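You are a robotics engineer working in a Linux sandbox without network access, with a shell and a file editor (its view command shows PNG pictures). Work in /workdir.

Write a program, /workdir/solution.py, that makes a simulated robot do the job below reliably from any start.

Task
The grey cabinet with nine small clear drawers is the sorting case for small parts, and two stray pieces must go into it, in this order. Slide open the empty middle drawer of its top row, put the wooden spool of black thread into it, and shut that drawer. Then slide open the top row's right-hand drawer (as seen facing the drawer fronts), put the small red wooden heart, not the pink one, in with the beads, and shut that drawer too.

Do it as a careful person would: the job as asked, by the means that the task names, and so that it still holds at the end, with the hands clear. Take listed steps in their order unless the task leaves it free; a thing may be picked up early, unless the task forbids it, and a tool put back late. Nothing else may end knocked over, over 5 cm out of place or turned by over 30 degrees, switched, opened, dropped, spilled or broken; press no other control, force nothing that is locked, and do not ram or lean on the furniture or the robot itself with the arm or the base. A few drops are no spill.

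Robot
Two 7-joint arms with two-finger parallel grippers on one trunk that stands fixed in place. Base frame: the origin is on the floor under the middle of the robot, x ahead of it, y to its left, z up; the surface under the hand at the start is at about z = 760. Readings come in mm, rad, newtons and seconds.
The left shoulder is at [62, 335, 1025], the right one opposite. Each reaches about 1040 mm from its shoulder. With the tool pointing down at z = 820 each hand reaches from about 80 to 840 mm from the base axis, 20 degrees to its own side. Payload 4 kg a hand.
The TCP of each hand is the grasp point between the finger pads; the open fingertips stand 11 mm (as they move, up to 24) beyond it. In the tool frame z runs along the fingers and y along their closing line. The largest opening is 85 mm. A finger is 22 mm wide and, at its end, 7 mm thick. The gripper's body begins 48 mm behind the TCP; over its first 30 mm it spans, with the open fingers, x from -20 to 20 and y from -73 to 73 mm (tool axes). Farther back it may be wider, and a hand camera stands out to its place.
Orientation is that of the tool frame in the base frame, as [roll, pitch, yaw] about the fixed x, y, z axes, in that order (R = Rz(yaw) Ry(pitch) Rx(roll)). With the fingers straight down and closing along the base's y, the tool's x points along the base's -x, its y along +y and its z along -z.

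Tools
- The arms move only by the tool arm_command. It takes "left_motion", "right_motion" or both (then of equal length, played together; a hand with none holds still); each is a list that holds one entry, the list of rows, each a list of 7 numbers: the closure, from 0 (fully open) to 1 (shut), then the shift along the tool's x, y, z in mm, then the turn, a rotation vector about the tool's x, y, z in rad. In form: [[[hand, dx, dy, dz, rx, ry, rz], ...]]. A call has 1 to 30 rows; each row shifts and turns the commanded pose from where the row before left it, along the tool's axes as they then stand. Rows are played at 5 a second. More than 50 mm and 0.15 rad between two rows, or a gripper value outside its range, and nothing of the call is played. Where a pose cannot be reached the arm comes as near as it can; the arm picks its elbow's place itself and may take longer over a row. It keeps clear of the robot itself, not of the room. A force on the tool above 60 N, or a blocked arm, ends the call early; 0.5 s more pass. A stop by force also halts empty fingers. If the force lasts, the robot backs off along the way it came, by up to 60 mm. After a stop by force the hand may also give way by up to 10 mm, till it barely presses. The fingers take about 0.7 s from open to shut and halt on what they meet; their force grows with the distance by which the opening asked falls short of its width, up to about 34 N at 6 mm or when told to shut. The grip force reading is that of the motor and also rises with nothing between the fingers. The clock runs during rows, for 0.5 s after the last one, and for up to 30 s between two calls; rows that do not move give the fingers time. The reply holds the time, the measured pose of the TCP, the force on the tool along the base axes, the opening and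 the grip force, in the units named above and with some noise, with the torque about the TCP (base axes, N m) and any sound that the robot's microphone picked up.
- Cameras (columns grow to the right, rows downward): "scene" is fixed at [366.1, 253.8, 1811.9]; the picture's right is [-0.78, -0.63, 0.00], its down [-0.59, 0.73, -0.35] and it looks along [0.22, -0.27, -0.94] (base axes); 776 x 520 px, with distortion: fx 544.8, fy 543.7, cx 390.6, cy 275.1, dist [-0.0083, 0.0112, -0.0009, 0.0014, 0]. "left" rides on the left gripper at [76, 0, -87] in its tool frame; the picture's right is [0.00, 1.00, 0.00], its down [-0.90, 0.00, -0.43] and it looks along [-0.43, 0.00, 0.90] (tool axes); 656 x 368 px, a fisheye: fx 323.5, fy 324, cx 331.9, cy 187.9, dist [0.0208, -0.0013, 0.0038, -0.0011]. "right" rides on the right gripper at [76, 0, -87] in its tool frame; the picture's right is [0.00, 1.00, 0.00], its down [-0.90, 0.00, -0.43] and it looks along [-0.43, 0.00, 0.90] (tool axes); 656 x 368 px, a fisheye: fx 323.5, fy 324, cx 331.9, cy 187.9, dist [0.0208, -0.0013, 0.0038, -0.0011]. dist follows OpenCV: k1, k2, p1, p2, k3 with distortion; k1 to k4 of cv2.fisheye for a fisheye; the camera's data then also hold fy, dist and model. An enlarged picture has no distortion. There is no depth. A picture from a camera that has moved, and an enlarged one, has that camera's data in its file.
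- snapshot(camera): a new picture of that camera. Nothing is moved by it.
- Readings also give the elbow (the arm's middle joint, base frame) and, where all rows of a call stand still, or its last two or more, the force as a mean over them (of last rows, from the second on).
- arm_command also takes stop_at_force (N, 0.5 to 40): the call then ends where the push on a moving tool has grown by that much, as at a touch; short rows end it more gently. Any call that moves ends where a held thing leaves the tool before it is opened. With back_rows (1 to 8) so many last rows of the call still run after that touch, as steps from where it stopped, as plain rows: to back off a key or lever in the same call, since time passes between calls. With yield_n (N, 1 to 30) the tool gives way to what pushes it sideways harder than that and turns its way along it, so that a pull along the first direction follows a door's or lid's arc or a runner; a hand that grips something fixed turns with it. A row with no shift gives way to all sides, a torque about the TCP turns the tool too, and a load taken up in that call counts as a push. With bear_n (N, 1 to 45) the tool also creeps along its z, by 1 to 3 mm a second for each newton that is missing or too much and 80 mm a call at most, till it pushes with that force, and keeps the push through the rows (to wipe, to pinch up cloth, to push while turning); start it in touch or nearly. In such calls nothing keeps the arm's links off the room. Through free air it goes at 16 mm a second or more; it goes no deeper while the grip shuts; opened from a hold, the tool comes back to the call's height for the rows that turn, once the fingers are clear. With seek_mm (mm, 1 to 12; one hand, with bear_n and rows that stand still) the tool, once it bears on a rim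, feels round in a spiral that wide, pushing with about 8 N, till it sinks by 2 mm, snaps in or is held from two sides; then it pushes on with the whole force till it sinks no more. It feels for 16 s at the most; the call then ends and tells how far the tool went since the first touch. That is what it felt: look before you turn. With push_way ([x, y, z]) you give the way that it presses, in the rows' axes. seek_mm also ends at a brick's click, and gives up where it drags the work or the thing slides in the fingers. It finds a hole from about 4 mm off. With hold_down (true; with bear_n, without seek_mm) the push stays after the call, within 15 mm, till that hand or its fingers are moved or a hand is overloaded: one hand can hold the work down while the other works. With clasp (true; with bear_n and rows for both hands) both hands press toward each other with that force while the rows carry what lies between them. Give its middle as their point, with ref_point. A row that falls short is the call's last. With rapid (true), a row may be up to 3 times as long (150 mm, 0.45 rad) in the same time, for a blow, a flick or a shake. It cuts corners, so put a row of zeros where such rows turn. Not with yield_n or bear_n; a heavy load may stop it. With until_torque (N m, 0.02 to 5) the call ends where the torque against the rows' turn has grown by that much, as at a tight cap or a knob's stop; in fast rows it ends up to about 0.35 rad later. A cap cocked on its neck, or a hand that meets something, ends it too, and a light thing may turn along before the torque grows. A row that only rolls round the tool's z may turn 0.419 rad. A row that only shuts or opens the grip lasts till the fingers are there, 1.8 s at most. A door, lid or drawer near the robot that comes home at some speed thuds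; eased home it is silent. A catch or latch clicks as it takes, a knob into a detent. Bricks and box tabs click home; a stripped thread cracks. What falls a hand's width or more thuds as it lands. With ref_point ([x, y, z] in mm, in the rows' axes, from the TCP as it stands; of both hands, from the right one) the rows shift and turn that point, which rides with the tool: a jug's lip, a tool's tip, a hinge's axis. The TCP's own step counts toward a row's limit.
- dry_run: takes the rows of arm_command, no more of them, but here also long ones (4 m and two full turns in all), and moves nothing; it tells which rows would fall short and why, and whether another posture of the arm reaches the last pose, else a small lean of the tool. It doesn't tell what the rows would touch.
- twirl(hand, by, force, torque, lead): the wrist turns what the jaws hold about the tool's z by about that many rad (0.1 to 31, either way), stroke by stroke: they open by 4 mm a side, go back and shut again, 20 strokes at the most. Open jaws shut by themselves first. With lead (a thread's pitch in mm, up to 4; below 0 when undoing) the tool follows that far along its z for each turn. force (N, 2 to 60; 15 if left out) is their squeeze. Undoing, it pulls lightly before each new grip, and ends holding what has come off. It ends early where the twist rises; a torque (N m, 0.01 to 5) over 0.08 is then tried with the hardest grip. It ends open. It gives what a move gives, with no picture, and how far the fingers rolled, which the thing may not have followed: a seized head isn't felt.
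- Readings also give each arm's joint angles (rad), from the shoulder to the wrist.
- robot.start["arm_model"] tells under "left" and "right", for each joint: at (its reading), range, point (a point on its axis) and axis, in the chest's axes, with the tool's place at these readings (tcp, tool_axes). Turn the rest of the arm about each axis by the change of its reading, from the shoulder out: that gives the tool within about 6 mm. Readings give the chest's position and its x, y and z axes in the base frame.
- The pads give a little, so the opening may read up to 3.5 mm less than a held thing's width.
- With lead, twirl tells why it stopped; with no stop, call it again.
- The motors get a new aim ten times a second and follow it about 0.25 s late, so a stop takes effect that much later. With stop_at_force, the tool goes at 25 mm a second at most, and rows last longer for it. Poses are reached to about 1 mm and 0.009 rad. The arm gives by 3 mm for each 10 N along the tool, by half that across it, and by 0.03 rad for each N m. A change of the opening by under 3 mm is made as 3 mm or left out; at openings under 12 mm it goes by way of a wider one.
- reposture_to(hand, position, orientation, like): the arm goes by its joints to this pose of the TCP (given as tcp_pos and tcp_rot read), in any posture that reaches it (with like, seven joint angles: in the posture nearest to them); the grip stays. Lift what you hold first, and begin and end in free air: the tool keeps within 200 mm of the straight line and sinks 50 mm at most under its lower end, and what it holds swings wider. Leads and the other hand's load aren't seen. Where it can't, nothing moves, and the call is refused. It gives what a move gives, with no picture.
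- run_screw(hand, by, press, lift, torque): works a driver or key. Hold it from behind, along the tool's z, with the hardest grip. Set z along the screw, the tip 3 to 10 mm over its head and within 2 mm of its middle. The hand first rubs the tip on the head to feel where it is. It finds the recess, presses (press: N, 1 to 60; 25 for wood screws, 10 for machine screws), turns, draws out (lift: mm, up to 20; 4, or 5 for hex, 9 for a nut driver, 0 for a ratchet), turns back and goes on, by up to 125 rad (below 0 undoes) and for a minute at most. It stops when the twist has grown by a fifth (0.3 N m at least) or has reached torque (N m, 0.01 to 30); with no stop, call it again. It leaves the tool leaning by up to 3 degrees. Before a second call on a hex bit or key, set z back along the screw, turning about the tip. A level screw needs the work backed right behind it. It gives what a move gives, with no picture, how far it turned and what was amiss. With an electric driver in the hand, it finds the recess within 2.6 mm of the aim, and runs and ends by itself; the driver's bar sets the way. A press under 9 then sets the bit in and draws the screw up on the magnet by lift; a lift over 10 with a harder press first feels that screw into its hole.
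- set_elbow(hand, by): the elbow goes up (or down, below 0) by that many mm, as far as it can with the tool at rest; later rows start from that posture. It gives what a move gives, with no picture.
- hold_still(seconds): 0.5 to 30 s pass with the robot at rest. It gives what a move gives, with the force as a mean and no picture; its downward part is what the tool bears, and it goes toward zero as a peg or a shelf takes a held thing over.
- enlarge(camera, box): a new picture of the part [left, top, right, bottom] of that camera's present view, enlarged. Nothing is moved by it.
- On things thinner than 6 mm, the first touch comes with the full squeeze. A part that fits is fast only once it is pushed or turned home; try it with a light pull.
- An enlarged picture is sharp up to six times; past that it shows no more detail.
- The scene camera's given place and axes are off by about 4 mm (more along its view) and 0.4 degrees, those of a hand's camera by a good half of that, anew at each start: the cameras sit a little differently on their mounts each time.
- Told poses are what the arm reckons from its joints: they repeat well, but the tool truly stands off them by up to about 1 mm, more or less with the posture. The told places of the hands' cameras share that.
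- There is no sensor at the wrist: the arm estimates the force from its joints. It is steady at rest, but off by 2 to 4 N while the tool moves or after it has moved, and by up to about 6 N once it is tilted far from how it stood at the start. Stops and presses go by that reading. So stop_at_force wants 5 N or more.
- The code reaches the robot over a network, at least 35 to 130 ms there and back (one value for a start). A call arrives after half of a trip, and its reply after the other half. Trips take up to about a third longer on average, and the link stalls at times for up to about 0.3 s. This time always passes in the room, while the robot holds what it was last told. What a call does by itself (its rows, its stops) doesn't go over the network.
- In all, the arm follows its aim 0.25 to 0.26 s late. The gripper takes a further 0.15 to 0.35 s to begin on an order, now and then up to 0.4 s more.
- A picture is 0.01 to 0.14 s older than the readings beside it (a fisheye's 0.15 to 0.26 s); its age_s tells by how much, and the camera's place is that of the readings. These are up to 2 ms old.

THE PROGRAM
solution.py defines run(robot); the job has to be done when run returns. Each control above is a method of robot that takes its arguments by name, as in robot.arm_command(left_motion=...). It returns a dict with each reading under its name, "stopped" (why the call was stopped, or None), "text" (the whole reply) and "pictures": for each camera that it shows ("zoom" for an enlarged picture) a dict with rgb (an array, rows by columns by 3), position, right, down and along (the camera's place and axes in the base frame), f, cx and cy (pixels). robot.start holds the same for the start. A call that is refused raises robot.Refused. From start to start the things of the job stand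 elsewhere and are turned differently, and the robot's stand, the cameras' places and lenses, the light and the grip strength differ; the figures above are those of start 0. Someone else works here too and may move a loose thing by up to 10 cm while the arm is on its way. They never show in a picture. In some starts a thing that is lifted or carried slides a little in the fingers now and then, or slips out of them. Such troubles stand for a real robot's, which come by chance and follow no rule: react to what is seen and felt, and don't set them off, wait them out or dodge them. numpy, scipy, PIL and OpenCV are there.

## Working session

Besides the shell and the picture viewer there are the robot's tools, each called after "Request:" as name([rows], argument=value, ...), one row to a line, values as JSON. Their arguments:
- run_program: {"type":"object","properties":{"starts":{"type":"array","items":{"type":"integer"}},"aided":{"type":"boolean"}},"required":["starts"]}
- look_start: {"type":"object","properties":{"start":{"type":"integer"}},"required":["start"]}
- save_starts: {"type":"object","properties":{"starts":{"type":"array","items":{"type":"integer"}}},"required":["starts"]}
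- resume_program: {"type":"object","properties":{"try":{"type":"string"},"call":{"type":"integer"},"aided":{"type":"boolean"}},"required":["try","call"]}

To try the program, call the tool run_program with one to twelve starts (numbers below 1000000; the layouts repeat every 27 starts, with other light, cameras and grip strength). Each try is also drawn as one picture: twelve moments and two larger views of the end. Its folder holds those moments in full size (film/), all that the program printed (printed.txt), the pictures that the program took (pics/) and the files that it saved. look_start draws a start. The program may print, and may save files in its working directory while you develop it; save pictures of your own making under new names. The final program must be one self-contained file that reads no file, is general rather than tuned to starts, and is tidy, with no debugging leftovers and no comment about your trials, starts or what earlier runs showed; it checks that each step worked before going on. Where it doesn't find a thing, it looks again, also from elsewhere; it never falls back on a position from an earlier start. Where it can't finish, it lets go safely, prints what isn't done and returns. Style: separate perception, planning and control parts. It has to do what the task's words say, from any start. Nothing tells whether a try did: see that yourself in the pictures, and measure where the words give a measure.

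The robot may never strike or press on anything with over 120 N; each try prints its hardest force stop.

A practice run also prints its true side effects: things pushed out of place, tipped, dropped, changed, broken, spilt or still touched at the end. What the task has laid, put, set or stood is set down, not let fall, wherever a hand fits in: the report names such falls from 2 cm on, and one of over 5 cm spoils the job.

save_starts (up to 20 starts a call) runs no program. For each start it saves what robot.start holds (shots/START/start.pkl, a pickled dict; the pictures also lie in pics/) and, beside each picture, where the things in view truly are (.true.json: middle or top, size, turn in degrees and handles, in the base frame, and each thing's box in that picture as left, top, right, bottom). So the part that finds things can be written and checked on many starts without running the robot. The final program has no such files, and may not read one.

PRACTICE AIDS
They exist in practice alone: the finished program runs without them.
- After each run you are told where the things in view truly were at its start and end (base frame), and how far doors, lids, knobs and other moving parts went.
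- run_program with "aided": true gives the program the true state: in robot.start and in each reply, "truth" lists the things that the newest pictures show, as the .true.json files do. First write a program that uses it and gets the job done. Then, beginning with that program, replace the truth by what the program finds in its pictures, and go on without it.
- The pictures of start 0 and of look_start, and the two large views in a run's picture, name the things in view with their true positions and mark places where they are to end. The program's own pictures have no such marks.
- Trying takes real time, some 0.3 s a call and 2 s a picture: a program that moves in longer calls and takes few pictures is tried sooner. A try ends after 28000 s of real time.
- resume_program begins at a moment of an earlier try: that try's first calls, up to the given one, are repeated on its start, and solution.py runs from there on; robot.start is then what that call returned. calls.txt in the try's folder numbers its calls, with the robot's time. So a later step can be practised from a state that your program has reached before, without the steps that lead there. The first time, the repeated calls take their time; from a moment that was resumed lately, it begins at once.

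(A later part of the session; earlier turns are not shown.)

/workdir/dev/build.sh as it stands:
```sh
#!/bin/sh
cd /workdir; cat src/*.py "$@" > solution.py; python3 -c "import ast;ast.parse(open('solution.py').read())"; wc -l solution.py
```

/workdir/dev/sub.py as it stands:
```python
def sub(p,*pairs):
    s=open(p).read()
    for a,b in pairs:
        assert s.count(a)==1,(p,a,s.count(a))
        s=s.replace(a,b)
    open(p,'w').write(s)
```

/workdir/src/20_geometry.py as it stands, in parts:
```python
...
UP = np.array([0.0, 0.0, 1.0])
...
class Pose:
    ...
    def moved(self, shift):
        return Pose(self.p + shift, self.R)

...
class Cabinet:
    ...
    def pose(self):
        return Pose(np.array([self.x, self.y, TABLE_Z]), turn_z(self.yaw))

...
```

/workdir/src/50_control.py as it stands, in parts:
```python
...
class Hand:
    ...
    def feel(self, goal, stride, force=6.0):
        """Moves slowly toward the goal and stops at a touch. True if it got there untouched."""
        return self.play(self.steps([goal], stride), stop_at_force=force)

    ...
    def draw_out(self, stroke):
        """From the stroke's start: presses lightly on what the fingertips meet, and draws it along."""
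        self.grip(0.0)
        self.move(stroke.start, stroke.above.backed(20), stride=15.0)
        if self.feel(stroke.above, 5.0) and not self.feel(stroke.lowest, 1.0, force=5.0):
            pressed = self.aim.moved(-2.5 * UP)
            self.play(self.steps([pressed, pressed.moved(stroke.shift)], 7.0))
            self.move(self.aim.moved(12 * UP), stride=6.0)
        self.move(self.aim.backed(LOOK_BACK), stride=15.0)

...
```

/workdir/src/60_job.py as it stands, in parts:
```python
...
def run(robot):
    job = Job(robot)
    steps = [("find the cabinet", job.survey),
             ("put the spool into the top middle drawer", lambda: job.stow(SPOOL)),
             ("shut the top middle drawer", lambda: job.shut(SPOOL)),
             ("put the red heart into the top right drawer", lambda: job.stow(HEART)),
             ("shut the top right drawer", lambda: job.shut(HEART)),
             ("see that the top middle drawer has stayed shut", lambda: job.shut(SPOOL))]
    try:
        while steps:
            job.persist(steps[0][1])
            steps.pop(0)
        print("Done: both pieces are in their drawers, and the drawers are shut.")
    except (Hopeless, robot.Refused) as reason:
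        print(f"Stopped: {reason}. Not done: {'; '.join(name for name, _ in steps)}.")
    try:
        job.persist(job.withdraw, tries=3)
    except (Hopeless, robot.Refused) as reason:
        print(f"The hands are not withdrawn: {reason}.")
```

```bash
cd /workdir && dev/build.sh dev/log.py && for d in runs/021_start{1,4,0,2}; do echo == $d; grep -v '   cmd' $d/log.txt | grep -v -e 'reposture' -e 'overview' -e calibrate -e ' grip ' -e elbow | sed -e 's/red heart/H/g; s/\.[0-9]\([],]\)/\1/g' | cut -c1-170; done
```

```text
1539 solution.py
== runs/021_start1
  46.0 hints  [H [pic4 pic4 pic4 pic4]]  -> [] 
  48.5 hints  [H [pic7 pic7 pic7]]  -> [[400, -128, 762] [400, -136, 762] [1002, -254, 774]] 
  53.8 look_at  [[400, -128, 762] 300]  -> pic8 
  53.8 sight  [H pic8]  -> S(H [399, -135, 762] m0.94) 
  62.6 look_at  [[399, -135, 762] 300]  -> pic9 
  62.6 sight  [H pic9]  -> S(H [400, -135, 762] m0.93) 
  62.6 choose_grasp  [S(H [400, -135, 762] m0.93) C(730.9 19.3 0.05 {-1: 113.0})]  -> G(right P([400, -130, 784] t0 h-26) w28.4 c2.2) 
  62.6 choose_grasp  [S(H [400, -135, 762] m0.93) C(730.9 19.3 0.05 {-1: 0.0})]  -> G(right P([400, -130, 784] t0 h-26) w28.4 c2.2) 
  66.8 look_at_drawer  [right -1]  -> pic10 C(730.6 19.2 0.03 {-1: -0.1})
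  71.0 feel right [P([709, -96, 945] t58 h0) 5]  -> True at [709, -96, 944] w85.1 j3=0.08
  81.8 pull_tab right [P([709, -96, 945] t58 h0) [-113, -0, -0]]  -> [-112, 0, 0] at [565, -96, 950] w85.1 j3=-0.00
  84.6 look_at_drawer  [right -1]  -> pic11 C(729.2 19.2 0.15 {-1: 111.8})
  89.5 sight  [H pic12]  -> S(H [400, -136, 762] m0.93) 
  89.5 choose_grasp  [S(H [400, -136, 762] m0.93) C(729.2 19.2 0.15 {-1: 111.8}) G(right P([400, -130, 784] t0 h-26) w28.4 c2.2)]  -> G(right P([400, -131, 784] t0 h-28) 
  94.2 feel right [P([400, -131, 790] t0 h-28) 5]  -> True at [400, -131, 789] w48.3 j3=-0.31
  97.3   STOP right stopped in row 12 (right hand): the force on the tool changed by as much as was asked; the commanded pose now lies on the row's line, as far along as 
  97.3 feel right [P([400, -131, 774] t0 h-28) 1] [5] -> False at [400, -131, 781] w48.3 j3=-0.30
  98.3 find_table right [G(right P([400, -131, 784] t0 h-28) w28.4 c2.2)]  -> True at [400, -131, 784] w48.3 j3=-0.30
 102.5 take right [G(right P([400, -131, 784] t0 h-28) w28.4 c2.2)]  -> True at [399, -131, 839] w27.5 j3=-0.36
 114.5 feel right [P([688, -96, 956] t10 h0) 5]  -> True at [688, -96, 957] w27.5 j3=-0.45
 117.3 feel right [P([688, -96, 940] t10 h0) 1] [5] -> True at [687, -96, 941] w27.5 j3=-0.48
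 121.0 set_down right [P([688, -96, 940] t10 h0)] [25] -> True at [687, -96, 1013] w31.7 j3=-0.47
 123.9 sight  [H pic13]  -> S(H [693, -101, 915] m0.91) 
 123.9 put  [right]  -> True 
 129.2 look_at_drawer  [right -1]  -> pic14 C(729.0 19.3 0.09 {-1: 111.5})
 133.6 feel right [P([596, -96, 945] t58 h0) 5]  -> True at [596, -97, 944] w85.1 j3=-0.10
 141.5   STOP right None ['heard: click'] [706, -96, 944] F [-5, 3, 1] w 67.2
 144.6 pull_tab right [P([596, -96, 945] t58 h0) [113, 0, 0]]  -> [110, -0, -0] at [678, -96, 950] w85.1 j3=-0.02
 147.3 look_at_drawer  [right -1]  -> pic15 C(728.3 18.9 0.33 {-1: 0.0})
== runs/021_start4
  45.9 hints  [H [pic4 pic4 pic4 pic4]]  -> [[583, -125, 762] [585, -126, 762]] 
  51.5 look_at  [[583, -125, 762] 300]  -> pic5 
  51.5 sight  [H pic5]  -> S(H [585, -125, 762] m0.89) 
  66.6 feel right [P([570, -123, 793] t56 h0) 5]  -> True at [570, -123, 793] w0.0 j3=0.24
  69.3   STOP right stopped in row 11 (right hand): the force on the tool changed by as much as was asked; the commanded pose now lies on the row's line, as far along as 
  69.3 feel right [P([570, -123, 782] t56 h0) 1] [5] -> False at [570, -123, 787] w0.0 j3=0.24
  80.8 INJECTED shove to [ 750. -130.  762.]
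  86.3 look_at  [[750, -130, 762] 300]  -> pic6 
  86.3 sight  [H pic6]  -> S(H [748, -131, 762] m0.93) 
  86.3 choose_grasp  [S(H [748, -131, 762] m0.93) C(780.2 19.7 0.02 {-1: 113.0})]  -> None 
  86.3 choose_grasp  [S(H [748, -131, 762] m0.93) C(780.2 19.7 0.02 {-1: 0.0})]  -> None 
  96.6 feel right [P([733, -129, 793] t56 h0) 5]  -> True at [734, -129, 792] w0.0 j3=0.29
  99.7   STOP right stopped in row 11 (right hand): the force on the tool changed by as much as was asked; the commanded pose now lies on the row's line, as far along as 
  99.7 feel right [P([733, -129, 782] t56 h0) 1] [5] -> False at [735, -129, 787] w0.0 j3=0.29
 107.8 draw_out right [K(right P([733, -129, 793] t56 h0) [-109, -0, 0])]  -> None at [566, -129, 836] w0.0 j3=0.25
 107.8 draw_out  [S(H [748, -131, 762] m0.93)]  -> None 
 118.7 look_at  [[638, -131, 762] 300]  -> pic7 
 118.7 sight  [H pic7]  -> S(H [641, -131, 762] m0.91) 
 118.7 choose_grasp  [S(H [641, -131, 762] m0.91) C(780.2 19.7 0.02 {-1: 113.0})]  -> None 
 118.7 choose_grasp  [S(H [641, -131, 762] m0.91) C(780.2 19.7 0.02 {-1: 0.0})]  -> G(right P([638, -127, 784] t0 h10) w28.4 c3.2) 
 122.5 sight  [H pic8]  -> S(H [642, -131, 762] m0.91) 
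 122.5 choose_grasp  [S(H [642, -131, 762] m0.91) C(780.2 19.7 0.02 {}) G(right P([638, -127, 784] t0 h10) w28.4 c3.2)]  -> G(right P([639, -127, 784] t0 h11) w28.4 c3.3)
 127.1 feel right [P([639, -127, 790] t0 h11) 5]  -> True at [638, -128, 789] w48.3 j3=-0.34
 130.2   STOP right stopped in row 12 (right hand): the force on the tool changed by as much as was asked; the commanded pose now lies on the row's line, as far along as 
 130.2 feel right [P([639, -127, 774] t0 h11) 1] [5] -> False at [638, -128, 781] w48.3 j3=-0.33
 131.3 find_table right [G(right P([639, -127, 784] t0 h11) w28.4 c3.3)]  -> True at [639, -127, 784] w48.3 j3=-0.33
 134.7 take right [G(right P([639, -127, 784] t0 h11) w28.4 c3.3)]  -> True at [639, -127, 838] w28.1 j3=-0.34
 143.6 look_at_drawer  [left -1]  -> pic9 C(778.0 20.1 -0.02 {-1: 0.0})
 147.7 feel left [P([756, -95, 945] t58 h-0) 5]  -> True at [756, -95, 944] w85.1 j3=-0.17
 158.3 pull_tab left [P([756, -95, 945] t58 h-0) [-113, 0, -0]]  -> [-112, 0, 0] at [613, -95, 950] w84.7 j3=-0.16
 161.0 look_at_drawer  [left -1]  -> pic10 C(777.5 20.5 -0.08 {-1: 112.0})
 177.3 feel right [P([735, -95, 956] t10 h-0) 5]  -> True at [736, -96, 956] w28.1 j3=-0.27
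 180.1 feel right [P([735, -95, 940] t10 h-0) 1] [5] -> True at [735, -95, 940] w28.1 j3=-0.27
 183.9 set_down right [P([735, -95, 940] t10 h-0)] [25] -> True at [735, -95, 1013] w32.7 j3=-0.26
 186.7 sight  [H pic11]  -> S(H [739, -100, 915] m0.92) 
 186.7 put  [right]  -> True 
 192.4 look_at_drawer  [right -1]  -> pic12 C(780.7 20.5 0.11 {-1: 113.3})
 196.5 feel right [P([646, -95, 945] t58 h0) 5]  -> True at [646, -96, 945] w85.1 j3=0.17
 204.4   STOP right None ['heard: click'] [759, -96, 945] F [-6, -3, -2] w 67.3
 207.8 pull_tab right [P([646, -95, 945] t58 h0) [115, 0, 0]]  -> [113, -0, 0] at [731, -96, 951] w85.1 j3=0.23
 210.4 look_at_drawer  [right -1]  -> pic13 C(780.9 20.0 0.34 {-1: -0.1})
== runs/021_start0
  44.3 hints  [H [pic4 pic4 pic4 pic4]]  -> [[636, -157, 762] [636, -157, 762] [636, -156, 762] [635, -156, 762]] 
  50.5 look_at  [[636, -157, 762] 300]  -> pic5 
  50.5 sight  [H pic5]  -> S(H [637, -157, 762] m0.95) 
  63.0 feel right [P([622, -159, 793] t56 h15) 5]  -> True at [622, -160, 793] w0.0 j3=0.25
  65.8 feel right [P([622, -159, 782] t56 h15) 1] [5] -> True at [623, -159, 787] w0.0 j3=0.25
  75.8 INJECTED shove to [ 724. -133.  762.]
  80.6 look_at  [[724, -132, 762] 300]  -> pic6 
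  80.6 sight  [H pic6]  -> S(H [722, -132, 762] m0.91) 
  80.6 choose_grasp  [S(H [722, -132, 762] m0.91) C(729.2 70.1 -0.03 {-1: 113.0})]  -> None 
  80.6 choose_grasp  [S(H [722, -132, 762] m0.91) C(729.2 70.1 -0.03 {-1: 0.0})]  -> None 
  91.0 feel right [P([718, -146, 793] t56 h75) 5]  -> True at [718, -146, 793] w0.0 j3=-1.48
  93.1   STOP right stopped in row 8 (right hand): the force on the tool changed by as much as was asked; the commanded pose now lies on the row's line, as far along as t
  93.1 feel right [P([718, -146, 782] t56 h75) 1] [5] -> False at [718, -146, 787] w0.0 j3=-1.48
 102.1 draw_out right [K(right P([718, -146, 793] t56 h75) [-134, 0, 0])]  -> None at [569, -203, 836] w0.0 j3=-1.41
 102.1 draw_out  [S(H [722, -132, 762] m0.91)]  -> None 
 114.0 look_at  [[588, -132, 762] 300]  -> pic7 
 114.0 sight  [H pic7]  -> S(H [591, -132, 762] m0.91) 
 114.0 choose_grasp  [S(H [591, -132, 762] m0.91) C(729.2 70.1 -0.03 {-1: 113.0})]  -> None 
 114.0 choose_grasp  [S(H [591, -132, 762] m0.91) C(729.2 70.1 -0.03 {-1: 0.0})]  -> G(right P([588, -129, 784] t0 h28) w28.4 c2.7) 
 118.4 sight  [H pic8]  -> S(H [592, -132, 762] m0.93) 
 118.4 choose_grasp  [S(H [592, -132, 762] m0.93) C(729.2 70.1 -0.03 {}) G(right P([588, -129, 784] t0 h28) w28.4 c2.7)]  -> G(right P([589, -129, 784] t0 h26) w28.4 c2.7
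 123.1 feel right [P([589, -129, 790] t0 h26) 5]  -> True at [589, -129, 789] w48.6 j3=-0.35
 126.0   STOP right stopped in row 11 (right hand): the force on the tool changed by as much as was asked; the commanded pose now lies on the row's line, as far along as 
 126.0 feel right [P([589, -129, 774] t0 h26) 1] [5] -> False at [589, -128, 781] w48.6 j3=-0.35
 127.0 find_table right [G(right P([589, -129, 784] t0 h26) w28.4 c2.7)]  -> True at [589, -129, 784] w48.6 j3=-0.34
 130.5 take right [G(right P([589, -129, 784] t0 h26) w28.4 c2.7)]  -> True at [588, -129, 839] w28.0 j3=-0.36
 138.5 look_at_drawer  [left -1]  -> pic9 C(728.6 69.9 -0.00 {-1: -0.2})
 142.7 feel left [P([707, -46, 945] t58 h-0) 5]  -> True at [707, -45, 943] w85.0 j3=-0.06
 153.4 pull_tab left [P([707, -46, 945] t58 h-0) [-113, 0, -0]]  -> [-113, 0, -0] at [563, -45, 949] w85.0 j3=-0.11
 156.1 look_at_drawer  [left -1]  -> pic10 C(727.4 70.0 -0.05 {-1: 112.0})
 171.4 feel right [P([685, -46, 956] t10 h-0) 5]  -> True at [686, -45, 957] w28.0 j3=-0.22
 174.2 feel right [P([685, -46, 940] t10 h-0) 1] [5] -> True at [685, -46, 941] w28.0 j3=-0.22
 177.7 set_down right [P([685, -46, 940] t10 h-0)] [25] -> True at [685, -45, 1014] w32.9 j3=-0.21
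 180.6 sight  [H pic11]  -> S(H [685, -50, 915] m0.90) 
 180.6 put  [right]  -> True 
 185.8 look_at_drawer  [right -1]  -> pic12 C(728.1 70.0 -0.13 {-1: 111.6})
 190.0 feel right [P([594, -45, 945] t58 h-0) 5]  -> True at [595, -46, 945] w85.0 j3=0.35
 197.7   STOP right None ['heard: click'] [706, -46, 945] F [-4, -2, 0] w 67.2
 200.7 pull_tab right [P([594, -45, 945] t58 h-0) [113, -0, 0]]  -> [111, -0, 0] at [677, -46, 950] w85.0 j3=0.39
 203.4 look_at_drawer  [right -1]  -> pic13 C(727.8 69.7 0.14 {-1: -0.1})
== runs/021_start2
  44.9 hints  [H [pic4 pic4 pic4 pic4]]  -> [[549, -193, 762] [551, -194, 762]] 
  50.5 look_at  [[549, -193, 762] 300]  -> pic5 
  50.5 sight  [H pic5]  -> S(H [550, -193, 762] m0.93) 
  62.0 feel right [P([540, -205, 793] t56 h45) 5]  -> True at [541, -205, 793] w0.0 j3=-0.81
  64.5   STOP right stopped in row 10 (right hand): the force on the tool changed by as much as was asked; the commanded pose now lies on the row's line, as far along as 
  64.5 feel right [P([540, -205, 782] t56 h45) 1] [5] -> False at [541, -205, 787] w0.0 j3=-0.80
  80.3 INJECTED shove to [ 824. -187.  762.]
  83.9 look_at  [[823, -187, 762] 300]  -> pic6 
  83.9 sight  [H pic6]  -> S(H [818, -183, 762] m0.92) 
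  83.9 choose_grasp  [S(H [818, -183, 762] m0.92) C(778.8 20.6 -0.02 {-1: 113.0})]  -> None 
  83.9 choose_grasp  [S(H [818, -183, 762] m0.92) C(778.8 20.6 -0.02 {-1: 0.0})]  -> None 
  92.1 feel right [P([808, -195, 793] t56 h45) 5]  -> True at [808, -194, 793] w0.0 j3=-1.01
  94.7   STOP right stopped in row 10 (right hand): the force on the tool changed by as much as was asked; the commanded pose now lies on the row's line, as far along as 
  94.7 feel right [P([808, -195, 782] t56 h45) 1] [5] -> False at [808, -195, 787] w0.0 j3=-1.01
 105.3 draw_out right [K(right P([808, -195, 793] t56 h45) [-181, 0, 0])]  -> None at [585, -237, 836] w0.0 j3=-0.93
 105.3 draw_out  [S(H [818, -183, 762] m0.92)]  -> None 
 112.1 look_at  [[636, -183, 762] 300]  -> pic7 
 112.1 sight  [H pic7]  -> S(H [663, -185, 762] m0.93) 
 112.1 choose_grasp  [S(H [663, -185, 762] m0.93) C(778.8 20.6 -0.02 {-1: 113.0})]  -> None 
 112.1 choose_grasp  [S(H [663, -185, 762] m0.93) C(778.8 20.6 -0.02 {-1: 0.0})]  -> G(right P([664, -180, 784] t0 h-47) w28.4 c3.7) 
 129.9 sight  [H pic8]  -> S(H [664, -185, 762] m0.93) 
 129.9 choose_grasp  [S(H [664, -185, 762] m0.93) C(778.8 20.6 -0.02 {}) G(right P([664, -180, 784] t0 h-47) w28.4 c3.7)]  -> G(right P([665, -181, 784] t0 h-46) w28.4 c3
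 134.4 feel right [P([665, -181, 790] t0 h-46) 5]  -> True at [665, -181, 790] w48.6 j3=-0.30
 137.8   STOP right stopped in row 14 (right hand): the force on the tool changed by as much as was asked; the commanded pose now lies on the row's line, as far along as 
 137.8 feel right [P([665, -181, 774] t0 h-46) 1] [5] -> False at [666, -181, 781] w49.3 j3=-0.29
 138.7 find_table right [G(right P([665, -181, 784] t0 h-46) w28.4 c3.7)]  -> True at [665, -180, 784] w49.3 j3=-0.29
 142.0 take right [G(right P([665, -181, 784] t0 h-46) w28.4 c3.7)]  -> True at [665, -181, 839] w28.0 j3=-0.30
 151.0 look_at_drawer  [left -1]  -> pic9 C(779.7 19.3 0.18 {-1: 0.0})
 155.1 feel left [P([758, -96, 945] t58 h0) 5]  -> True at [758, -95, 945] w85.0 j3=-0.15
 165.9 pull_tab left [P([758, -96, 945] t58 h0) [-113, -0, -0]]  -> [-111, 0, 0] at [615, -97, 950] w85.0 j3=-0.14
 169.3 look_at_drawer  [left -1]  -> pic10 C(777.6 19.2 0.10 {-1: 110.7})
 185.5 feel right [P([736, -96, 956] t10 h0) 5]  -> True at [736, -96, 957] w28.0 j3=-0.45
 188.2 feel right [P([736, -96, 940] t10 h0) 1] [5] -> True at [736, -96, 941] w28.0 j3=-0.48
 192.2 set_down right [P([736, -96, 940] t10 h0)] [25] -> True at [736, -97, 1014] w32.5 j3=-0.46
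 195.0 sight  [H pic11]  -> S(H [743, -100, 915] m0.91) 
 195.0 put  [right]  -> True 
 200.4 look_at_drawer  [right -1]  -> pic12 C(778.3 20.6 0.11 {-1: 112.0})
 204.5 feel right [P([644, -95, 945] t58 h0) 5]  -> True at [644, -95, 944] w85.0 j3=-0.12
 212.2   STOP right None ['heard: click'] [757, -95, 945] F [-5, -2, 6] w 67.2
 215.7 pull_tab right [P([644, -95, 945] t58 h0) [114, 0, 0]]  -> [112, -0, 0] at [729, -95, 948] w85.0 j3=-0.08
 218.5 look_at_drawer  [right -1]  -> pic13 C(778.8 21.5 -0.04 {-1: -0.0})
```

```bash
cd /workdir && awk '$1>62 && $1<70' runs/021_start0/log.txt | cut -c1-220; echo; awk '$1>90 && $1<100' runs/021_start0/log.txt | cut -c1-330
```

```text
  63.0     cmd right 7 [622.3, -160.3, 793.4] F [0.5, -2.5, 2.9] w 0.0 [0.503, 0.93, 0.25, 2.243, 0.042, -0.991, -0.239]
  63.0 feel right [P([622.1, -159.8, 793.5] t56 h15) 5.0]  -> True at [622.3, -160.3, 793.4] w0.0 j3=0.25
  65.8     cmd right 11 [623.1, -159.6, 787.0] F [1.3, -1.5, 5.6] w 0.0 [0.501, 0.956, 0.246, 2.238, 0.035, -1.019, -0.239]
  65.8 feel right [P([622.1, -159.8, 782.5] t56 h15) 1.0] [5.0] -> True at [623.1, -159.6, 787.0] w0.0 j3=0.25

  91.0     cmd right 6 [718.1, -146.1, 793.0] F [0.9, -2.7, 0.4] w 0.0 [-0.606, 1.655, -1.478, 1.229, 0.798, 0.791, 1.077]
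  91.0 feel right [P([718.8, -146.5, 793.5] t56 h75) 5.0]  -> True at [718.1, -146.1, 793.0] w0.0 j3=-1.48
  93.1   STOP right stopped in row 8 (right hand): the force on the tool changed by as much as was asked; the commanded pose now lies on the row's line, as far along as the tool got [] [718.2, -146.4, 787.3] F [1.6, -0.9, 4.2] w 0.0
  93.1     cmd right 11 [718.2, -146.4, 787.3] F [1.6, -0.9, 4.2] w 0.0 [-0.604, 1.663, -1.477, 1.225, 0.798, 0.787, 1.086]
  93.1 feel right [P([718.8, -146.5, 782.5] t56 h75) 1.0] [5.0] -> False at [718.2, -146.4, 787.3] w0.0 j3=-1.48
  98.7     cmd right 25 [585.7, -146.0, 787.3] F [2.9, -0.9, 1.7] w 0.0 [-0.815, 1.566, -1.311, 1.761, 0.913, 0.464, 0.859]
```

```bash
cd /workdir && python3 - <<'E'
import sys; sys.path.insert(0,'dev')
from sub import sub
sub('src/50_control.py',('''        if self.feel(stroke.above, 5.0) and not self.feel(stroke.lowest, 1.0, force=5.0):
            pressed = self.aim.moved(-2.5 * UP)
''','''        if self.feel(stroke.above, 5.0):
            self.feel(stroke.lowest.moved(-5 * UP), 1.0, force=5.0)
            pressed = Pose(self.pose.p - 2.5 * UP, self.aim.R)
'''))
E
dev/build.sh dev/log.py
```

```text
1540 solution.py
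```

Request:
run_program(starts=[124,140,141,142,143,144,145,146])

```text
start 124: the program ran to its end; ended at 265 s after 121 calls; force stops 0; side effects: none; picture: runs/022_start124/film.png
truly, at the start (base frame, mm): top middle trimmings cabinet drawer middle [850.0, 20.0, 929.0], slid to 0.0 (shut 0.0, open 117.0); thread spool middle [624.0, 271.0, 781.0], turned 19.0 degrees; top right trimmings cabinet drawer middle [850.0, -96.0, 929.0], slid to 0.0 (shut 0.0, open 117.0); wooden heart middle [676.0, -210.0, 762.0], turned -36.0 degrees; top right trimmings cabinet drawer inside top [851.0, -96.0, 913.0], turned -90.0 degrees
truly, at the end (base frame, mm): top middle trimmings cabinet drawer middle [847.0, 17.0, 929.0], slid to 0.0 (shut 0.0, open 117.0); thread spool middle [840.0, 16.0, 934.0], turned 20.0 degrees; top middle trimmings cabinet drawer inside top [849.0, 17.0, 913.0], turned -89.0 degrees; top right trimmings cabinet drawer middle [850.0, -99.0, 929.0], slid to 0.2 (shut 0.0, open 117.0); wooden heart middle [862.0, -104.0, 915.0], turned 49.0 degrees; top right trimmings cabinet drawer inside top [851.0, -99.0, 913.0], turned -89.0 degrees; length of yarn middle [656.0, 315.0, 768.0]; wooden star middle [720.0, -417.0, 762.0], turned -65.0 degrees; wooden heart middle [715.0, -466.0, 762.0], turned -40.0 degrees; wooden star middle [720.0, -516.0, 762.0], turned -15.0 degrees; leaf-patterned jar middle [631.0, 651.0, 827.0], turned 90.0 degrees; pearl flower middle [755.0, -316.0, 762.0], turned -22.0 degrees; pearl flower middle [755.0, -298.0, 762.0], turned -39.0 degrees; pearl flower middle [755.0, -280.0, 762.0], turned -56.0 degrees; pearl flower middle [775.0, -316.0, 762.0], turned 63.0 degrees;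 pearl flower middle [755.0, -262.0, 762.0], turned -73.0 degrees
truly, parts that move: top middle trimmings cabinet drawer slides from 0 (shut) to 117 (open) mm: 0 at the start, 0 to 111.4 on the way, 0 at the end; top right trimmings cabinet drawer slides from 0 (shut) to 117 (open) mm: 0 at the start, 0 to 112.6 on the way, 0.2 at the end; top left trimmings cabinet drawer slides from 0 (shut) to 117 (open) mm: 0 at the start, 0 to 0 on the way, 0 at the end; banding wheel head turns from 0 (shut) to 360 (open) degrees: -0 at the start, -0 to -0 on the way, -0 at the end; glue gun switch slides from 0 (shut) to 13 (open) mm: 0 at the start, 0 to 0 on the way, 0 at the end; middle middle trimmings cabinet drawer slides from 0 (shut) to 117 (open) mm: 0 at the start, 0 to 0 on the way, 0 at the end; bottom left trimmings cabinet drawer slides from 0 (shut) to 117 (open) mm: 0 at the start, 0 to 0 on the way, 0 at the end; middle right trimmings cabinet drawer slides from 0 (shut) to 117 (open) mm: 0 at the start, 0 to 0 on the way, 0 at the end
Done: both pieces are in their drawers, and the drawers are shut.

start 140: the program ran to its end; ended at 283 s after 138 calls; force stops 0; side effects: none; picture: runs/022_start140/film.png
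truly, at the start (base frame, mm): top middle trimmings cabinet drawer middle [850.0, 20.0, 929.0], slid to 0.0 (shut 0.0, open 117.0); thread spool middle [497.0, 296.0, 781.0], turned 25.0 degrees; top right trimmings cabinet drawer middle [850.0, -96.0, 929.0], slid to 0.0 (shut 0.0, open 117.0); wooden heart middle [496.0, -245.0, 762.0], turned -93.0 degrees; top right trimmings cabinet drawer inside top [851.0, -96.0, 913.0], turned -90.0 degrees
truly, at the end (base frame, mm): top middle trimmings cabinet drawer middle [847.0, 18.0, 929.0], slid to 0.0 (shut 0.0, open 117.0); thread spool middle [837.0, 17.0, 934.0], turned 83.0 degrees; top middle trimmings cabinet drawer inside top [848.0, 18.0, 913.0], turned -89.0 degrees; top right trimmings cabinet drawer middle [849.0, -98.0, 929.0], slid to 0.0 (shut 0.0, open 117.0); wooden heart middle [850.0, -93.0, 915.0], turned -132.0 degrees; top right trimmings cabinet drawer inside top [851.0, -98.0, 913.0], turned -89.0 degrees; length of yarn middle [676.0, 347.0, 768.0]; wooden star middle [720.0, -417.0, 762.0], turned -65.0 degrees; wooden heart middle [715.0, -466.0, 762.0], turned -40.0 degrees; wooden star middle [720.0, -516.0, 762.0], turned -15.0 degrees; leaf-patterned jar middle [631.0, 651.0, 827.0], turned 90.0 degrees; pearl flower middle [755.0, -316.0, 762.0], turned -22.0 degrees; pearl flower middle [755.0, -298.0, 762.0], turned -39.0 degrees; pearl flower middle [755.0, -280.0, 762.0], turned -56.0 degrees; pearl flower middle [775.0, -316.0, 762.0], turned 63.0 degrees; pearl flower middle [755.0, -262.0, 762.0], turned -73.0 degrees
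truly, parts that move: top middle trimmings cabinet drawer slides from 0 (shut) to 117 (open) mm: 0 at the start, 0 to 111.2 on the way, 0 at the end; top right trimmings cabinet drawer slides from 0 (shut) to 117 (open) mm: 0 at the start, 0 to 110.5 on the way, 0 at the end; top left trimmings cabinet drawer slides from 0 (shut) to 117 (open) mm: 0 at the start, 0 to 0 on the way, 0 at the end; banding wheel head turns from 0 (shut) to 360 (open) degrees: -0 at the start, -0 to -0 on the way, -0 at the end; glue gun switch slides from 0 (shut) to 13 (open) mm: 0 at the start, 0 to 0 on the way, 0 at the end; middle middle trimmings cabinet drawer slides from 0 (shut) to 117 (open) mm: 0 at the start, 0 to 0 on the way, 0 at the end; middle right trimmings cabinet drawer slides from 0 (shut) to 117 (open) mm: 0 at the start, 0 to 0 on the way, 0 at the end
Trouble: the red heart has slid in the fingers and is taken anew.
Done: both pieces are in their drawers, and the drawers are shut.

start 141: the program ran to its end; ended at 324 s after 163 calls; force stops 0; side effects: none; picture: runs/022_start141/film.png
truly, at the start (base frame, mm): top middle trimmings cabinet drawer middle [800.0, -30.0, 929.0], slid to 0.0 (shut 0.0, open 117.0); thread spool middle [587.0, 86.0, 781.0], turned -125.0 degrees; top middle trimmings cabinet drawer inside top [801.0, -30.0, 913.0], turned -90.0 degrees; top right trimmings cabinet drawer middle [800.0, -146.0, 929.0], slid to 0.0 (shut 0.0, open 117.0); wooden heart middle [559.0, -338.0, 762.0], turned -160.0 degrees; top right trimmings cabinet drawer inside top [801.0, -146.0, 913.0], turned -90.0 degrees; wooden bead middle [750.0, -182.0, 922.0], turned -90.0 degrees; wooden bead middle [750.0, -158.0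, 922.0], turned -90.0 degrees; wooden bead middle [750.0, -134.0, 922.0], turned -90.0 degrees
truly, at the end (base frame, mm): top middle trimmings cabinet drawer middle [797.0, -32.0, 929.0], slid to 0.0 (shut 0.0, open 117.0); thread spool middle [788.0, -33.0, 934.0], turned -109.0 degrees; top middle trimmings cabinet drawer inside top [798.0, -32.0, 913.0], turned -89.0 degrees; top right trimmings cabinet drawer middle [799.0, -148.0, 929.0], slid to 0.2 (shut 0.0, open 117.0); wooden heart middle [809.0, -153.0, 915.0], turned 49.0 degrees; top right trimmings cabinet drawer inside top [801.0, -148.0, 913.0], turned -89.0 degrees; length of yarn middle [625.0, 293.0, 768.0]; leaf-patterned jar middle [581.0, 601.0, 827.0], turned 90.0 degrees; wooden star middle [670.0, -466.0, 762.0], turned -65.0 degrees; wooden heart middle [665.0, -515.0, 762.0], turned -40.0 degrees; pearl flower middle [705.0, -366.0, 762.0], turned -22.0 degrees; pearl flower middle [705.0, -348.0, 762.0], turned -39.0 degrees; pearl flower middle [705.0, -330.0, 762.0], turned -56.0 degrees; pearl flower middle [705.0, -312.0, 762.0], turned -73.0 degrees; pearl flower middle [725.0, -366.0, 762.0], turned 63.0 degrees; pearl flower middle [725.0, -348.0, 762.0], turned 46.0 degrees
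truly, parts that move: top middle trimmings cabinet drawer slides from 0 (shut) to 117 (open) mm: 0 at the start, 0 to 112.2 on the way, 0 at the end; top right trimmings cabinet drawer slides from 0 (shut) to 117 (open) mm: 0 at the start, 0 to 111.7 on the way, 0.2 at the end; top left trimmings cabinet drawer slides from 0 (shut) to 117 (open) mm: 0 at the start, 0 to 0 on the way, 0 at the end; banding wheel head turns from 0 (shut) to 360 (open) degrees: -0 at the start, -0 to -0 on the way, -0 at the end; middle middle trimmings cabinet drawer slides from 0 (shut) to 117 (open) mm: 0 at the start, 0 to 0 on the way, 0 at the end; middle right trimmings cabinet drawer slides from 0 (shut) to 117 (open) mm: 0 at the start, 0 to 0 on the way, 0 at the end
Trouble: the red heart slipped out of the right hand.
Done: both pieces are in their drawers, and the drawers are shut.

start 142: the program ran to its end; ended at 260 s after 123 calls; force stops 0; side effects: none; picture: runs/022_start142/film.png
truly, at the start (base frame, mm): top middle trimmings cabinet drawer middle [850.0, -30.0, 929.0], slid to 0.0 (shut 0.0, open 117.0); thread spool middle [499.0, 73.0, 781.0], turned -53.0 degrees; top middle trimmings cabinet drawer inside top [851.0, -30.0, 913.0], turned -90.0 degrees; top right trimmings cabinet drawer middle [850.0, -146.0, 929.0], slid to 0.0 (shut 0.0, open 117.0); wooden heart middle [610.0, -179.0, 762.0], turned 75.0 degrees
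truly, at the end (base frame, mm): top middle trimmings cabinet drawer middle [846.0, -32.0, 929.0], slid to 0.0 (shut 0.0, open 117.0); thread spool middle [837.0, -34.0, 934.0], turned -44.0 degrees; top middle trimmings cabinet drawer inside top [848.0, -32.0, 913.0], turned -89.0 degrees; top right trimmings cabinet drawer middle [848.0, -148.0, 929.0], slid to 0.0 (shut 0.0, open 117.0); wooden heart middle [864.0, -153.0, 915.0], turned 48.0 degrees; leaf-patterned jar middle [631.0, 601.0, 827.0], turned 90.0 degrees; length of yarn middle [676.0, 297.0, 768.0]; wooden star middle [720.0, -467.0, 762.0], turned -65.0 degrees; wooden heart middle [715.0, -516.0, 762.0], turned -40.0 degrees; pearl flower middle [755.0, -366.0, 762.0], turned -22.0 degrees; pearl flower middle [755.0, -348.0, 762.0], turned -39.0 degrees; pearl flower middle [755.0, -330.0, 762.0], turned -56.0 degrees; pearl flower middle [755.0, -312.0, 762.0], turned -73.0 degrees; pearl flower middle [775.0, -366.0, 762.0], turned 63.0 degrees; pearl flower middle [755.0, -294.0, 762.0], turned -90.0 degrees; wooden star middle [720.0, -566.0, 762.0], turned -15.0 degrees
truly, parts that move: top middle trimmings cabinet drawer slides from 0 (shut) to 117 (open) mm: 0 at the start, 0 to 111.8 on the way, 0 at the end; top right trimmings cabinet drawer slides from 0 (shut) to 117 (open) mm: 0 at the start, 0 to 112.1 on the way, 0 at the end; top left trimmings cabinet drawer slides from 0 (shut) to 117 (open) mm: 0 at the start, 0 to 0 on the way, 0 at the end; banding wheel head turns from 0 (shut) to 360 (open) degrees: -0 at the start, -0 to -0 on the way, -0 at the end; middle middle trimmings cabinet drawer slides from 0 (shut) to 117 (open) mm: 0 at the start, 0 to 0 on the way, 0 at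 the end; middle right trimmings cabinet drawer slides from 0 (shut) to 117 (open) mm: 0 at the start, 0 to 0 on the way, 0 at the end
Done: both pieces are in their drawers, and the drawers are shut.

start 143: the program ran to its end; ended at 243 s after 120 calls; force stops 0; side effects: none; picture: runs/022_start143/film.png
truly, at the start (base frame, mm): top middle trimmings cabinet drawer middle [850.0, -30.0, 929.0], slid to 0.0 (shut 0.0, open 117.0); thread spool middle [591.0, -118.0, 781.0], turned 55.0 degrees; top middle trimmings cabinet drawer inside top [851.0, -30.0, 913.0], turned -90.0 degrees; top right trimmings cabinet drawer middle [850.0, -146.0, 929.0], slid to 0.0 (shut 0.0, open 117.0); wooden heart middle [587.0, -313.0, 762.0], turned 61.0 degrees; top right trimmings cabinet drawer inside top [851.0, -146.0, 913.0], turned -90.0 degrees
truly, at the end (base frame, mm): top middle trimmings cabinet drawer middle [845.0, -30.0, 929.0], slid to 0.0 (shut 0.0, open 117.0); thread spool middle [839.0, -30.0, 934.0], turned 60.0 degrees; top middle trimmings cabinet drawer inside top [847.0, -30.0, 913.0], turned -90.0 degrees; top right trimmings cabinet drawer middle [846.0, -146.0, 929.0], slid to 0.0 (shut 0.0, open 117.0); wooden heart middle [857.0, -150.0, 915.0], turned 47.0 degrees; leaf-patterned jar middle [631.0, 601.0, 827.0], turned 90.0 degrees; length of yarn middle [676.0, 297.0, 768.0]; wooden star middle [720.0, -467.0, 762.0], turned -65.0 degrees; wooden heart middle [715.0, -516.0, 762.0], turned -40.0 degrees; pearl flower middle [755.0, -366.0, 762.0], turned -22.0 degrees; pearl flower middle [755.0, -348.0, 762.0], turned -39.0 degrees; pearl flower middle [755.0, -330.0, 762.0], turned -56.0 degrees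; pearl flower middle [755.0, -312.0, 762.0], turned -73.0 degrees; pearl flower middle [775.0, -366.0, 762.0], turned 63.0 degrees; pearl flower middle [755.0, -294.0, 762.0], turned -90.0 degrees; wooden star middle [720.0, -566.0, 762.0], turned -15.0 degrees
truly, parts that move: top middle trimmings cabinet drawer slides from 0 (shut) to 117 (open) mm: 0 at the start, 0 to 111.7 on the way, 0 at the end; top right trimmings cabinet drawer slides from 0 (shut) to 117 (open) mm: 0 at the start, 0 to 111.1 on the way, 0 at the end; top left trimmings cabinet drawer slides from 0 (shut) to 117 (open) mm: 0 at the start, 0 to 0 on the way, 0 at the end; banding wheel head turns from 0 (shut) to 360 (open) degrees: -0 at the start, -0 to -0 on the way, -0 at the end; middle middle trimmings cabinet drawer slides from 0 (shut) to 117 (open) mm: 0 at the start, 0 to 0 on the way, 0 at the end; middle right trimmings cabinet drawer slides from 0 (shut) to 117 (open) mm: 0 at the start, 0 to 0 on the way, 0 at the end
Done: both pieces are in their drawers, and the drawers are shut.

start 144: the program ran to its end; ended at 259 s after 134 calls; force stops 0; side effects: none; picture: runs/022_start144/film.png
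truly, at the start (base frame, mm): top middle trimmings cabinet drawer middle [850.0, 20.0, 929.0], slid to 0.0 (shut 0.0, open 117.0); thread spool middle [579.0, 133.0, 781.0], turned 180.0 degrees; top middle trimmings cabinet drawer inside top [851.0, 20.0, 913.0], turned -90.0 degrees; top right trimmings cabinet drawer middle [850.0, -96.0, 929.0], slid to 0.0 (shut 0.0, open 117.0); wooden heart middle [481.0, -232.0, 762.0], turned 88.0 degrees; top right trimmings cabinet drawer inside top [851.0, -96.0, 913.0], turned -90.0 degrees
truly, at the end (base frame, mm): top middle trimmings cabinet drawer middle [846.0, 19.0, 929.0], slid to 0.0 (shut 0.0, open 117.0); thread spool middle [838.0, 20.0, 934.0], turned -179.0 degrees; top middle trimmings cabinet drawer inside top [848.0, 19.0, 913.0], turned -89.0 degrees; top right trimmings cabinet drawer middle [847.0, -97.0, 929.0], slid to 0.1 (shut 0.0, open 117.0); wooden heart middle [858.0, -102.0, 915.0], turned 49.0 degrees; length of yarn middle [666.0, 345.0, 768.0]; wooden star middle [720.0, -416.0, 762.0], turned -65.0 degrees; wooden heart middle [715.0, -465.0, 762.0], turned -40.0 degrees; wooden star middle [721.0, -515.0, 762.0], turned -15.0 degrees; leaf-patterned jar middle [631.0, 651.0, 827.0], turned 90.0 degrees; pearl flower middle [755.0, -316.0, 762.0], turned -22.0 degrees; pearl flower middle [755.0, -298.0, 762.0], turned -39.0 degrees; pearl flower middle [755.0, -280.0, 762.0], turned -56.0 degrees; pearl flower middle [775.0, -316.0, 762.0], turned 63.0 degrees; pearl flower middle [755.0, -262.0, 762.0], turned -73.0 degrees; pearl flower middle [775.0, -298.0, 762.0], turned 46.0 degrees
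truly, parts that move: top middle trimmings cabinet drawer slides from 0 (shut) to 117 (open) mm: 0 at the start, 0 to 112.1 on the way, 0 at the end; top right trimmings cabinet drawer slides from 0 (shut) to 117 (open) mm: 0 at the start, 0 to 110.8 on the way, 0.1 at the end; top left trimmings cabinet drawer slides from 0 (shut) to 117 (open) mm: 0 at the start, 0 to 0 on the way, 0 at the end; banding wheel head turns from 0 (shut) to 360 (open) degrees: -0 at the start, -0 to -0 on the way, -0 at the end; middle middle trimmings cabinet drawer slides from 0 (shut) to 117 (open) mm: 0 at the start, 0 to 0 on the way, 0 at the end; middle right trimmings cabinet drawer slides from 0 (shut) to 117 (open) mm: 0 at the start, 0 to 0 on the way, 0 at the end
Trouble: the red heart slipped out of the right hand.
Done: both pieces are in their drawers, and the drawers are shut.

start 145: the program ran to its end; ended at 260 s after 135 calls; force stops 0; side effects: none; picture: runs/022_start145/film.png
truly, at the start (base frame, mm): top middle trimmings cabinet drawer middle [800.0, 20.0, 929.0], slid to 0.0 (shut 0.0, open 117.0); thread spool middle [462.0, 104.0, 781.0], turned 69.0 degrees; top middle trimmings cabinet drawer inside top [801.0, 20.0, 913.0], turned -90.0 degrees; top right trimmings cabinet drawer middle [800.0, -96.0, 929.0], slid to 0.0 (shut 0.0, open 117.0); wooden heart middle [573.0, -248.0, 762.0], turned 7.0 degrees; top right trimmings cabinet drawer inside top [801.0, -96.0, 913.0], turned -90.0 degrees; wooden bead middle [750.0, -132.0, 922.0], turned -90.0 degrees; wooden bead middle [750.0, -60.0, 922.0], turned -90.0 degrees; wooden bead middle [776.0, -122.0, 922.0], turned -90.0 degrees
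truly, at the end (base frame, mm): top middle trimmings cabinet drawer middle [796.0, 18.0, 929.0], slid to 0.0 (shut 0.0, open 117.0); thread spool middle [786.0, 16.0, 934.0], turned 69.0 degrees; top middle trimmings cabinet drawer inside top [798.0, 18.0, 913.0], turned -89.0 degrees; top right trimmings cabinet drawer middle [797.0, -98.0, 929.0], slid to 0.0 (shut 0.0, open 117.0); wooden heart middle [807.0, -103.0, 915.0], turned 49.0 degrees; top right trimmings cabinet drawer inside top [799.0, -98.0, 913.0], turned -89.0 degrees; length of yarn middle [626.0, 347.0, 768.0]; wooden star middle [670.0, -416.0, 762.0], turned -65.0 degrees; wooden heart middle [665.0, -465.0, 762.0], turned -40.0 degrees; wooden star middle [671.0, -515.0, 762.0], turned -15.0 degrees; pearl flower middle [705.0, -316.0, 762.0], turned -22.0 degrees; pearl flower middle [705.0, -298.0, 762.0], turned -39.0 degrees; leaf-patterned jar middle [581.0, 651.0, 827.0], turned 90.0 degrees; pearl flower middle [705.0, -280.0, 762.0], turned -56.0 degrees; pearl flower middle [725.0, -316.0, 762.0], turned 63.0 degrees; pearl flower middle [725.0, -298.0, 762.0], turned 46.0 degrees
truly, parts that move: top middle trimmings cabinet drawer slides from 0 (shut) to 117 (open) mm: 0 at the start, 0 to 111.9 on the way, 0 at the end; top right trimmings cabinet drawer slides from 0 (shut) to 117 (open) mm: 0 at the start, 0 to 111.4 on the way, 0 at the end; top left trimmings cabinet drawer slides from 0 (shut) to 117 (open) mm: 0 at the start, 0 to 0 on the way, 0 at the end; middle left trimmings cabinet drawer slides from 0 (shut) to 117 (open) mm: 0 at the start, 0 to 0 on the way, 0 at the end; banding wheel head turns from 0 (shut) to 360 (open) degrees: -0 at the start, -0 to -0 on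 the way, -0 at the end; middle middle trimmings cabinet drawer slides from 0 (shut) to 117 (open) mm: 0 at the start, 0 to 0 on the way, 0 at the end; bottom left trimmings cabinet drawer slides from 0 (shut) to 117 (open) mm: 0 at the start, 0 to 0 on the way, 0 at the end; middle right trimmings cabinet drawer slides from 0 (shut) to 117 (open) mm: 0 at the start, 0 to 0 on the way, 0 at the end
Trouble: the fingers missed the red heart.
Done: both pieces are in their drawers, and the drawers are shut.

start 146: the program ran to its end; ended at 258 s after 124 calls; force stops 0; side effects: none; picture: runs/022_start146/film.png
truly, at the start (base frame, mm): top middle trimmings cabinet drawer middle [800.0, 20.0, 929.0], slid to 0.0 (shut 0.0, open 117.0); thread spool middle [398.0, -14.0, 781.0], turned 116.0 degrees; top middle trimmings cabinet drawer inside top [802.0, 20.0, 913.0], turned -90.0 degrees; top right trimmings cabinet drawer middle [800.0, -96.0, 929.0], slid to 0.0 (shut 0.0, open 117.0); wooden heart middle [463.0, -194.0, 762.0], turned -70.0 degrees; top right trimmings cabinet drawer inside top [801.0, -96.0, 913.0], turned -90.0 degrees; wooden bead middle [750.0, -132.0, 922.0], turned -90.0 degrees; wooden bead middle [750.0, -108.0, 922.0], turned -90.0 degrees; wooden bead middle [750.0, -84.0, 922.0], turned -90.0 degrees; wooden bead middle [750.0, -60.0, 922.0], turned -90.0 degrees; wooden bead middle [776.0, -122.0, 922.0], turned -90.0 degrees
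truly, at the end (base frame, mm): top middle trimmings cabinet drawer middle [798.0, 17.0, 929.0], slid to 0.0 (shut 0.0, open 117.0); thread spool middle [790.0, 14.0, 934.0], turned 117.0 degrees; top middle trimmings cabinet drawer inside top [799.0, 17.0, 913.0], turned -89.0 degrees; top right trimmings cabinet drawer middle [800.0, -99.0, 929.0], slid to 0.0 (shut 0.0, open 117.0); wooden heart middle [800.0, -104.0, 915.0], turned -47.0 degrees; top right trimmings cabinet drawer inside top [801.0, -99.0, 913.0], turned -89.0 degrees; length of yarn middle [626.0, 347.0, 768.0]; wooden star middle [670.0, -417.0, 762.0], turned -65.0 degrees; wooden heart middle [665.0, -466.0, 762.0], turned -40.0 degrees; wooden star middle [670.0, -516.0, 762.0], turned -15.0 degrees; pearl flower middle [705.0, -316.0, 762.0], turned -22.0 degrees; pearl flower middle [705.0, -298.0, 762.0], turned -39.0 degrees; leaf-patterned jar middle [581.0, 651.0, 827.0], turned 90.0 degrees; pearl flower middle [705.0, -280.0, 762.0], turned -56.0 degrees; pearl flower middle [725.0, -316.0, 762.0], turned 63.0 degrees; pearl flower middle [725.0, -298.0, 762.0], turned 46.0 degrees
truly, parts that move: top middle trimmings cabinet drawer slides from 0 (shut) to 117 (open) mm: 0 at the start, 0 to 111.6 on the way, 0 at the end; top right trimmings cabinet drawer slides from 0 (shut) to 117 (open) mm: 0 at the start, 0 to 111.4 on the way, 0 at the end; top left trimmings cabinet drawer slides from 0 (shut) to 117 (open) mm: 0 at the start, 0 to 0 on the way, 0 at the end; banding wheel head turns from 0 (shut) to 360 (open) degrees: -0 at the start, -0 to -0 on the way, -0 at the end; middle middle trimmings cabinet drawer slides from 0 (shut) to 117 (open) mm: 0 at the start, 0 to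 0 on the way, 0 at the end; middle right trimmings cabinet drawer slides from 0 (shut) to 117 (open) mm: 0 at the start, 0 to 0 on the way, 0 at the end
Done: both pieces are in their drawers, and the drawers are shut.
```

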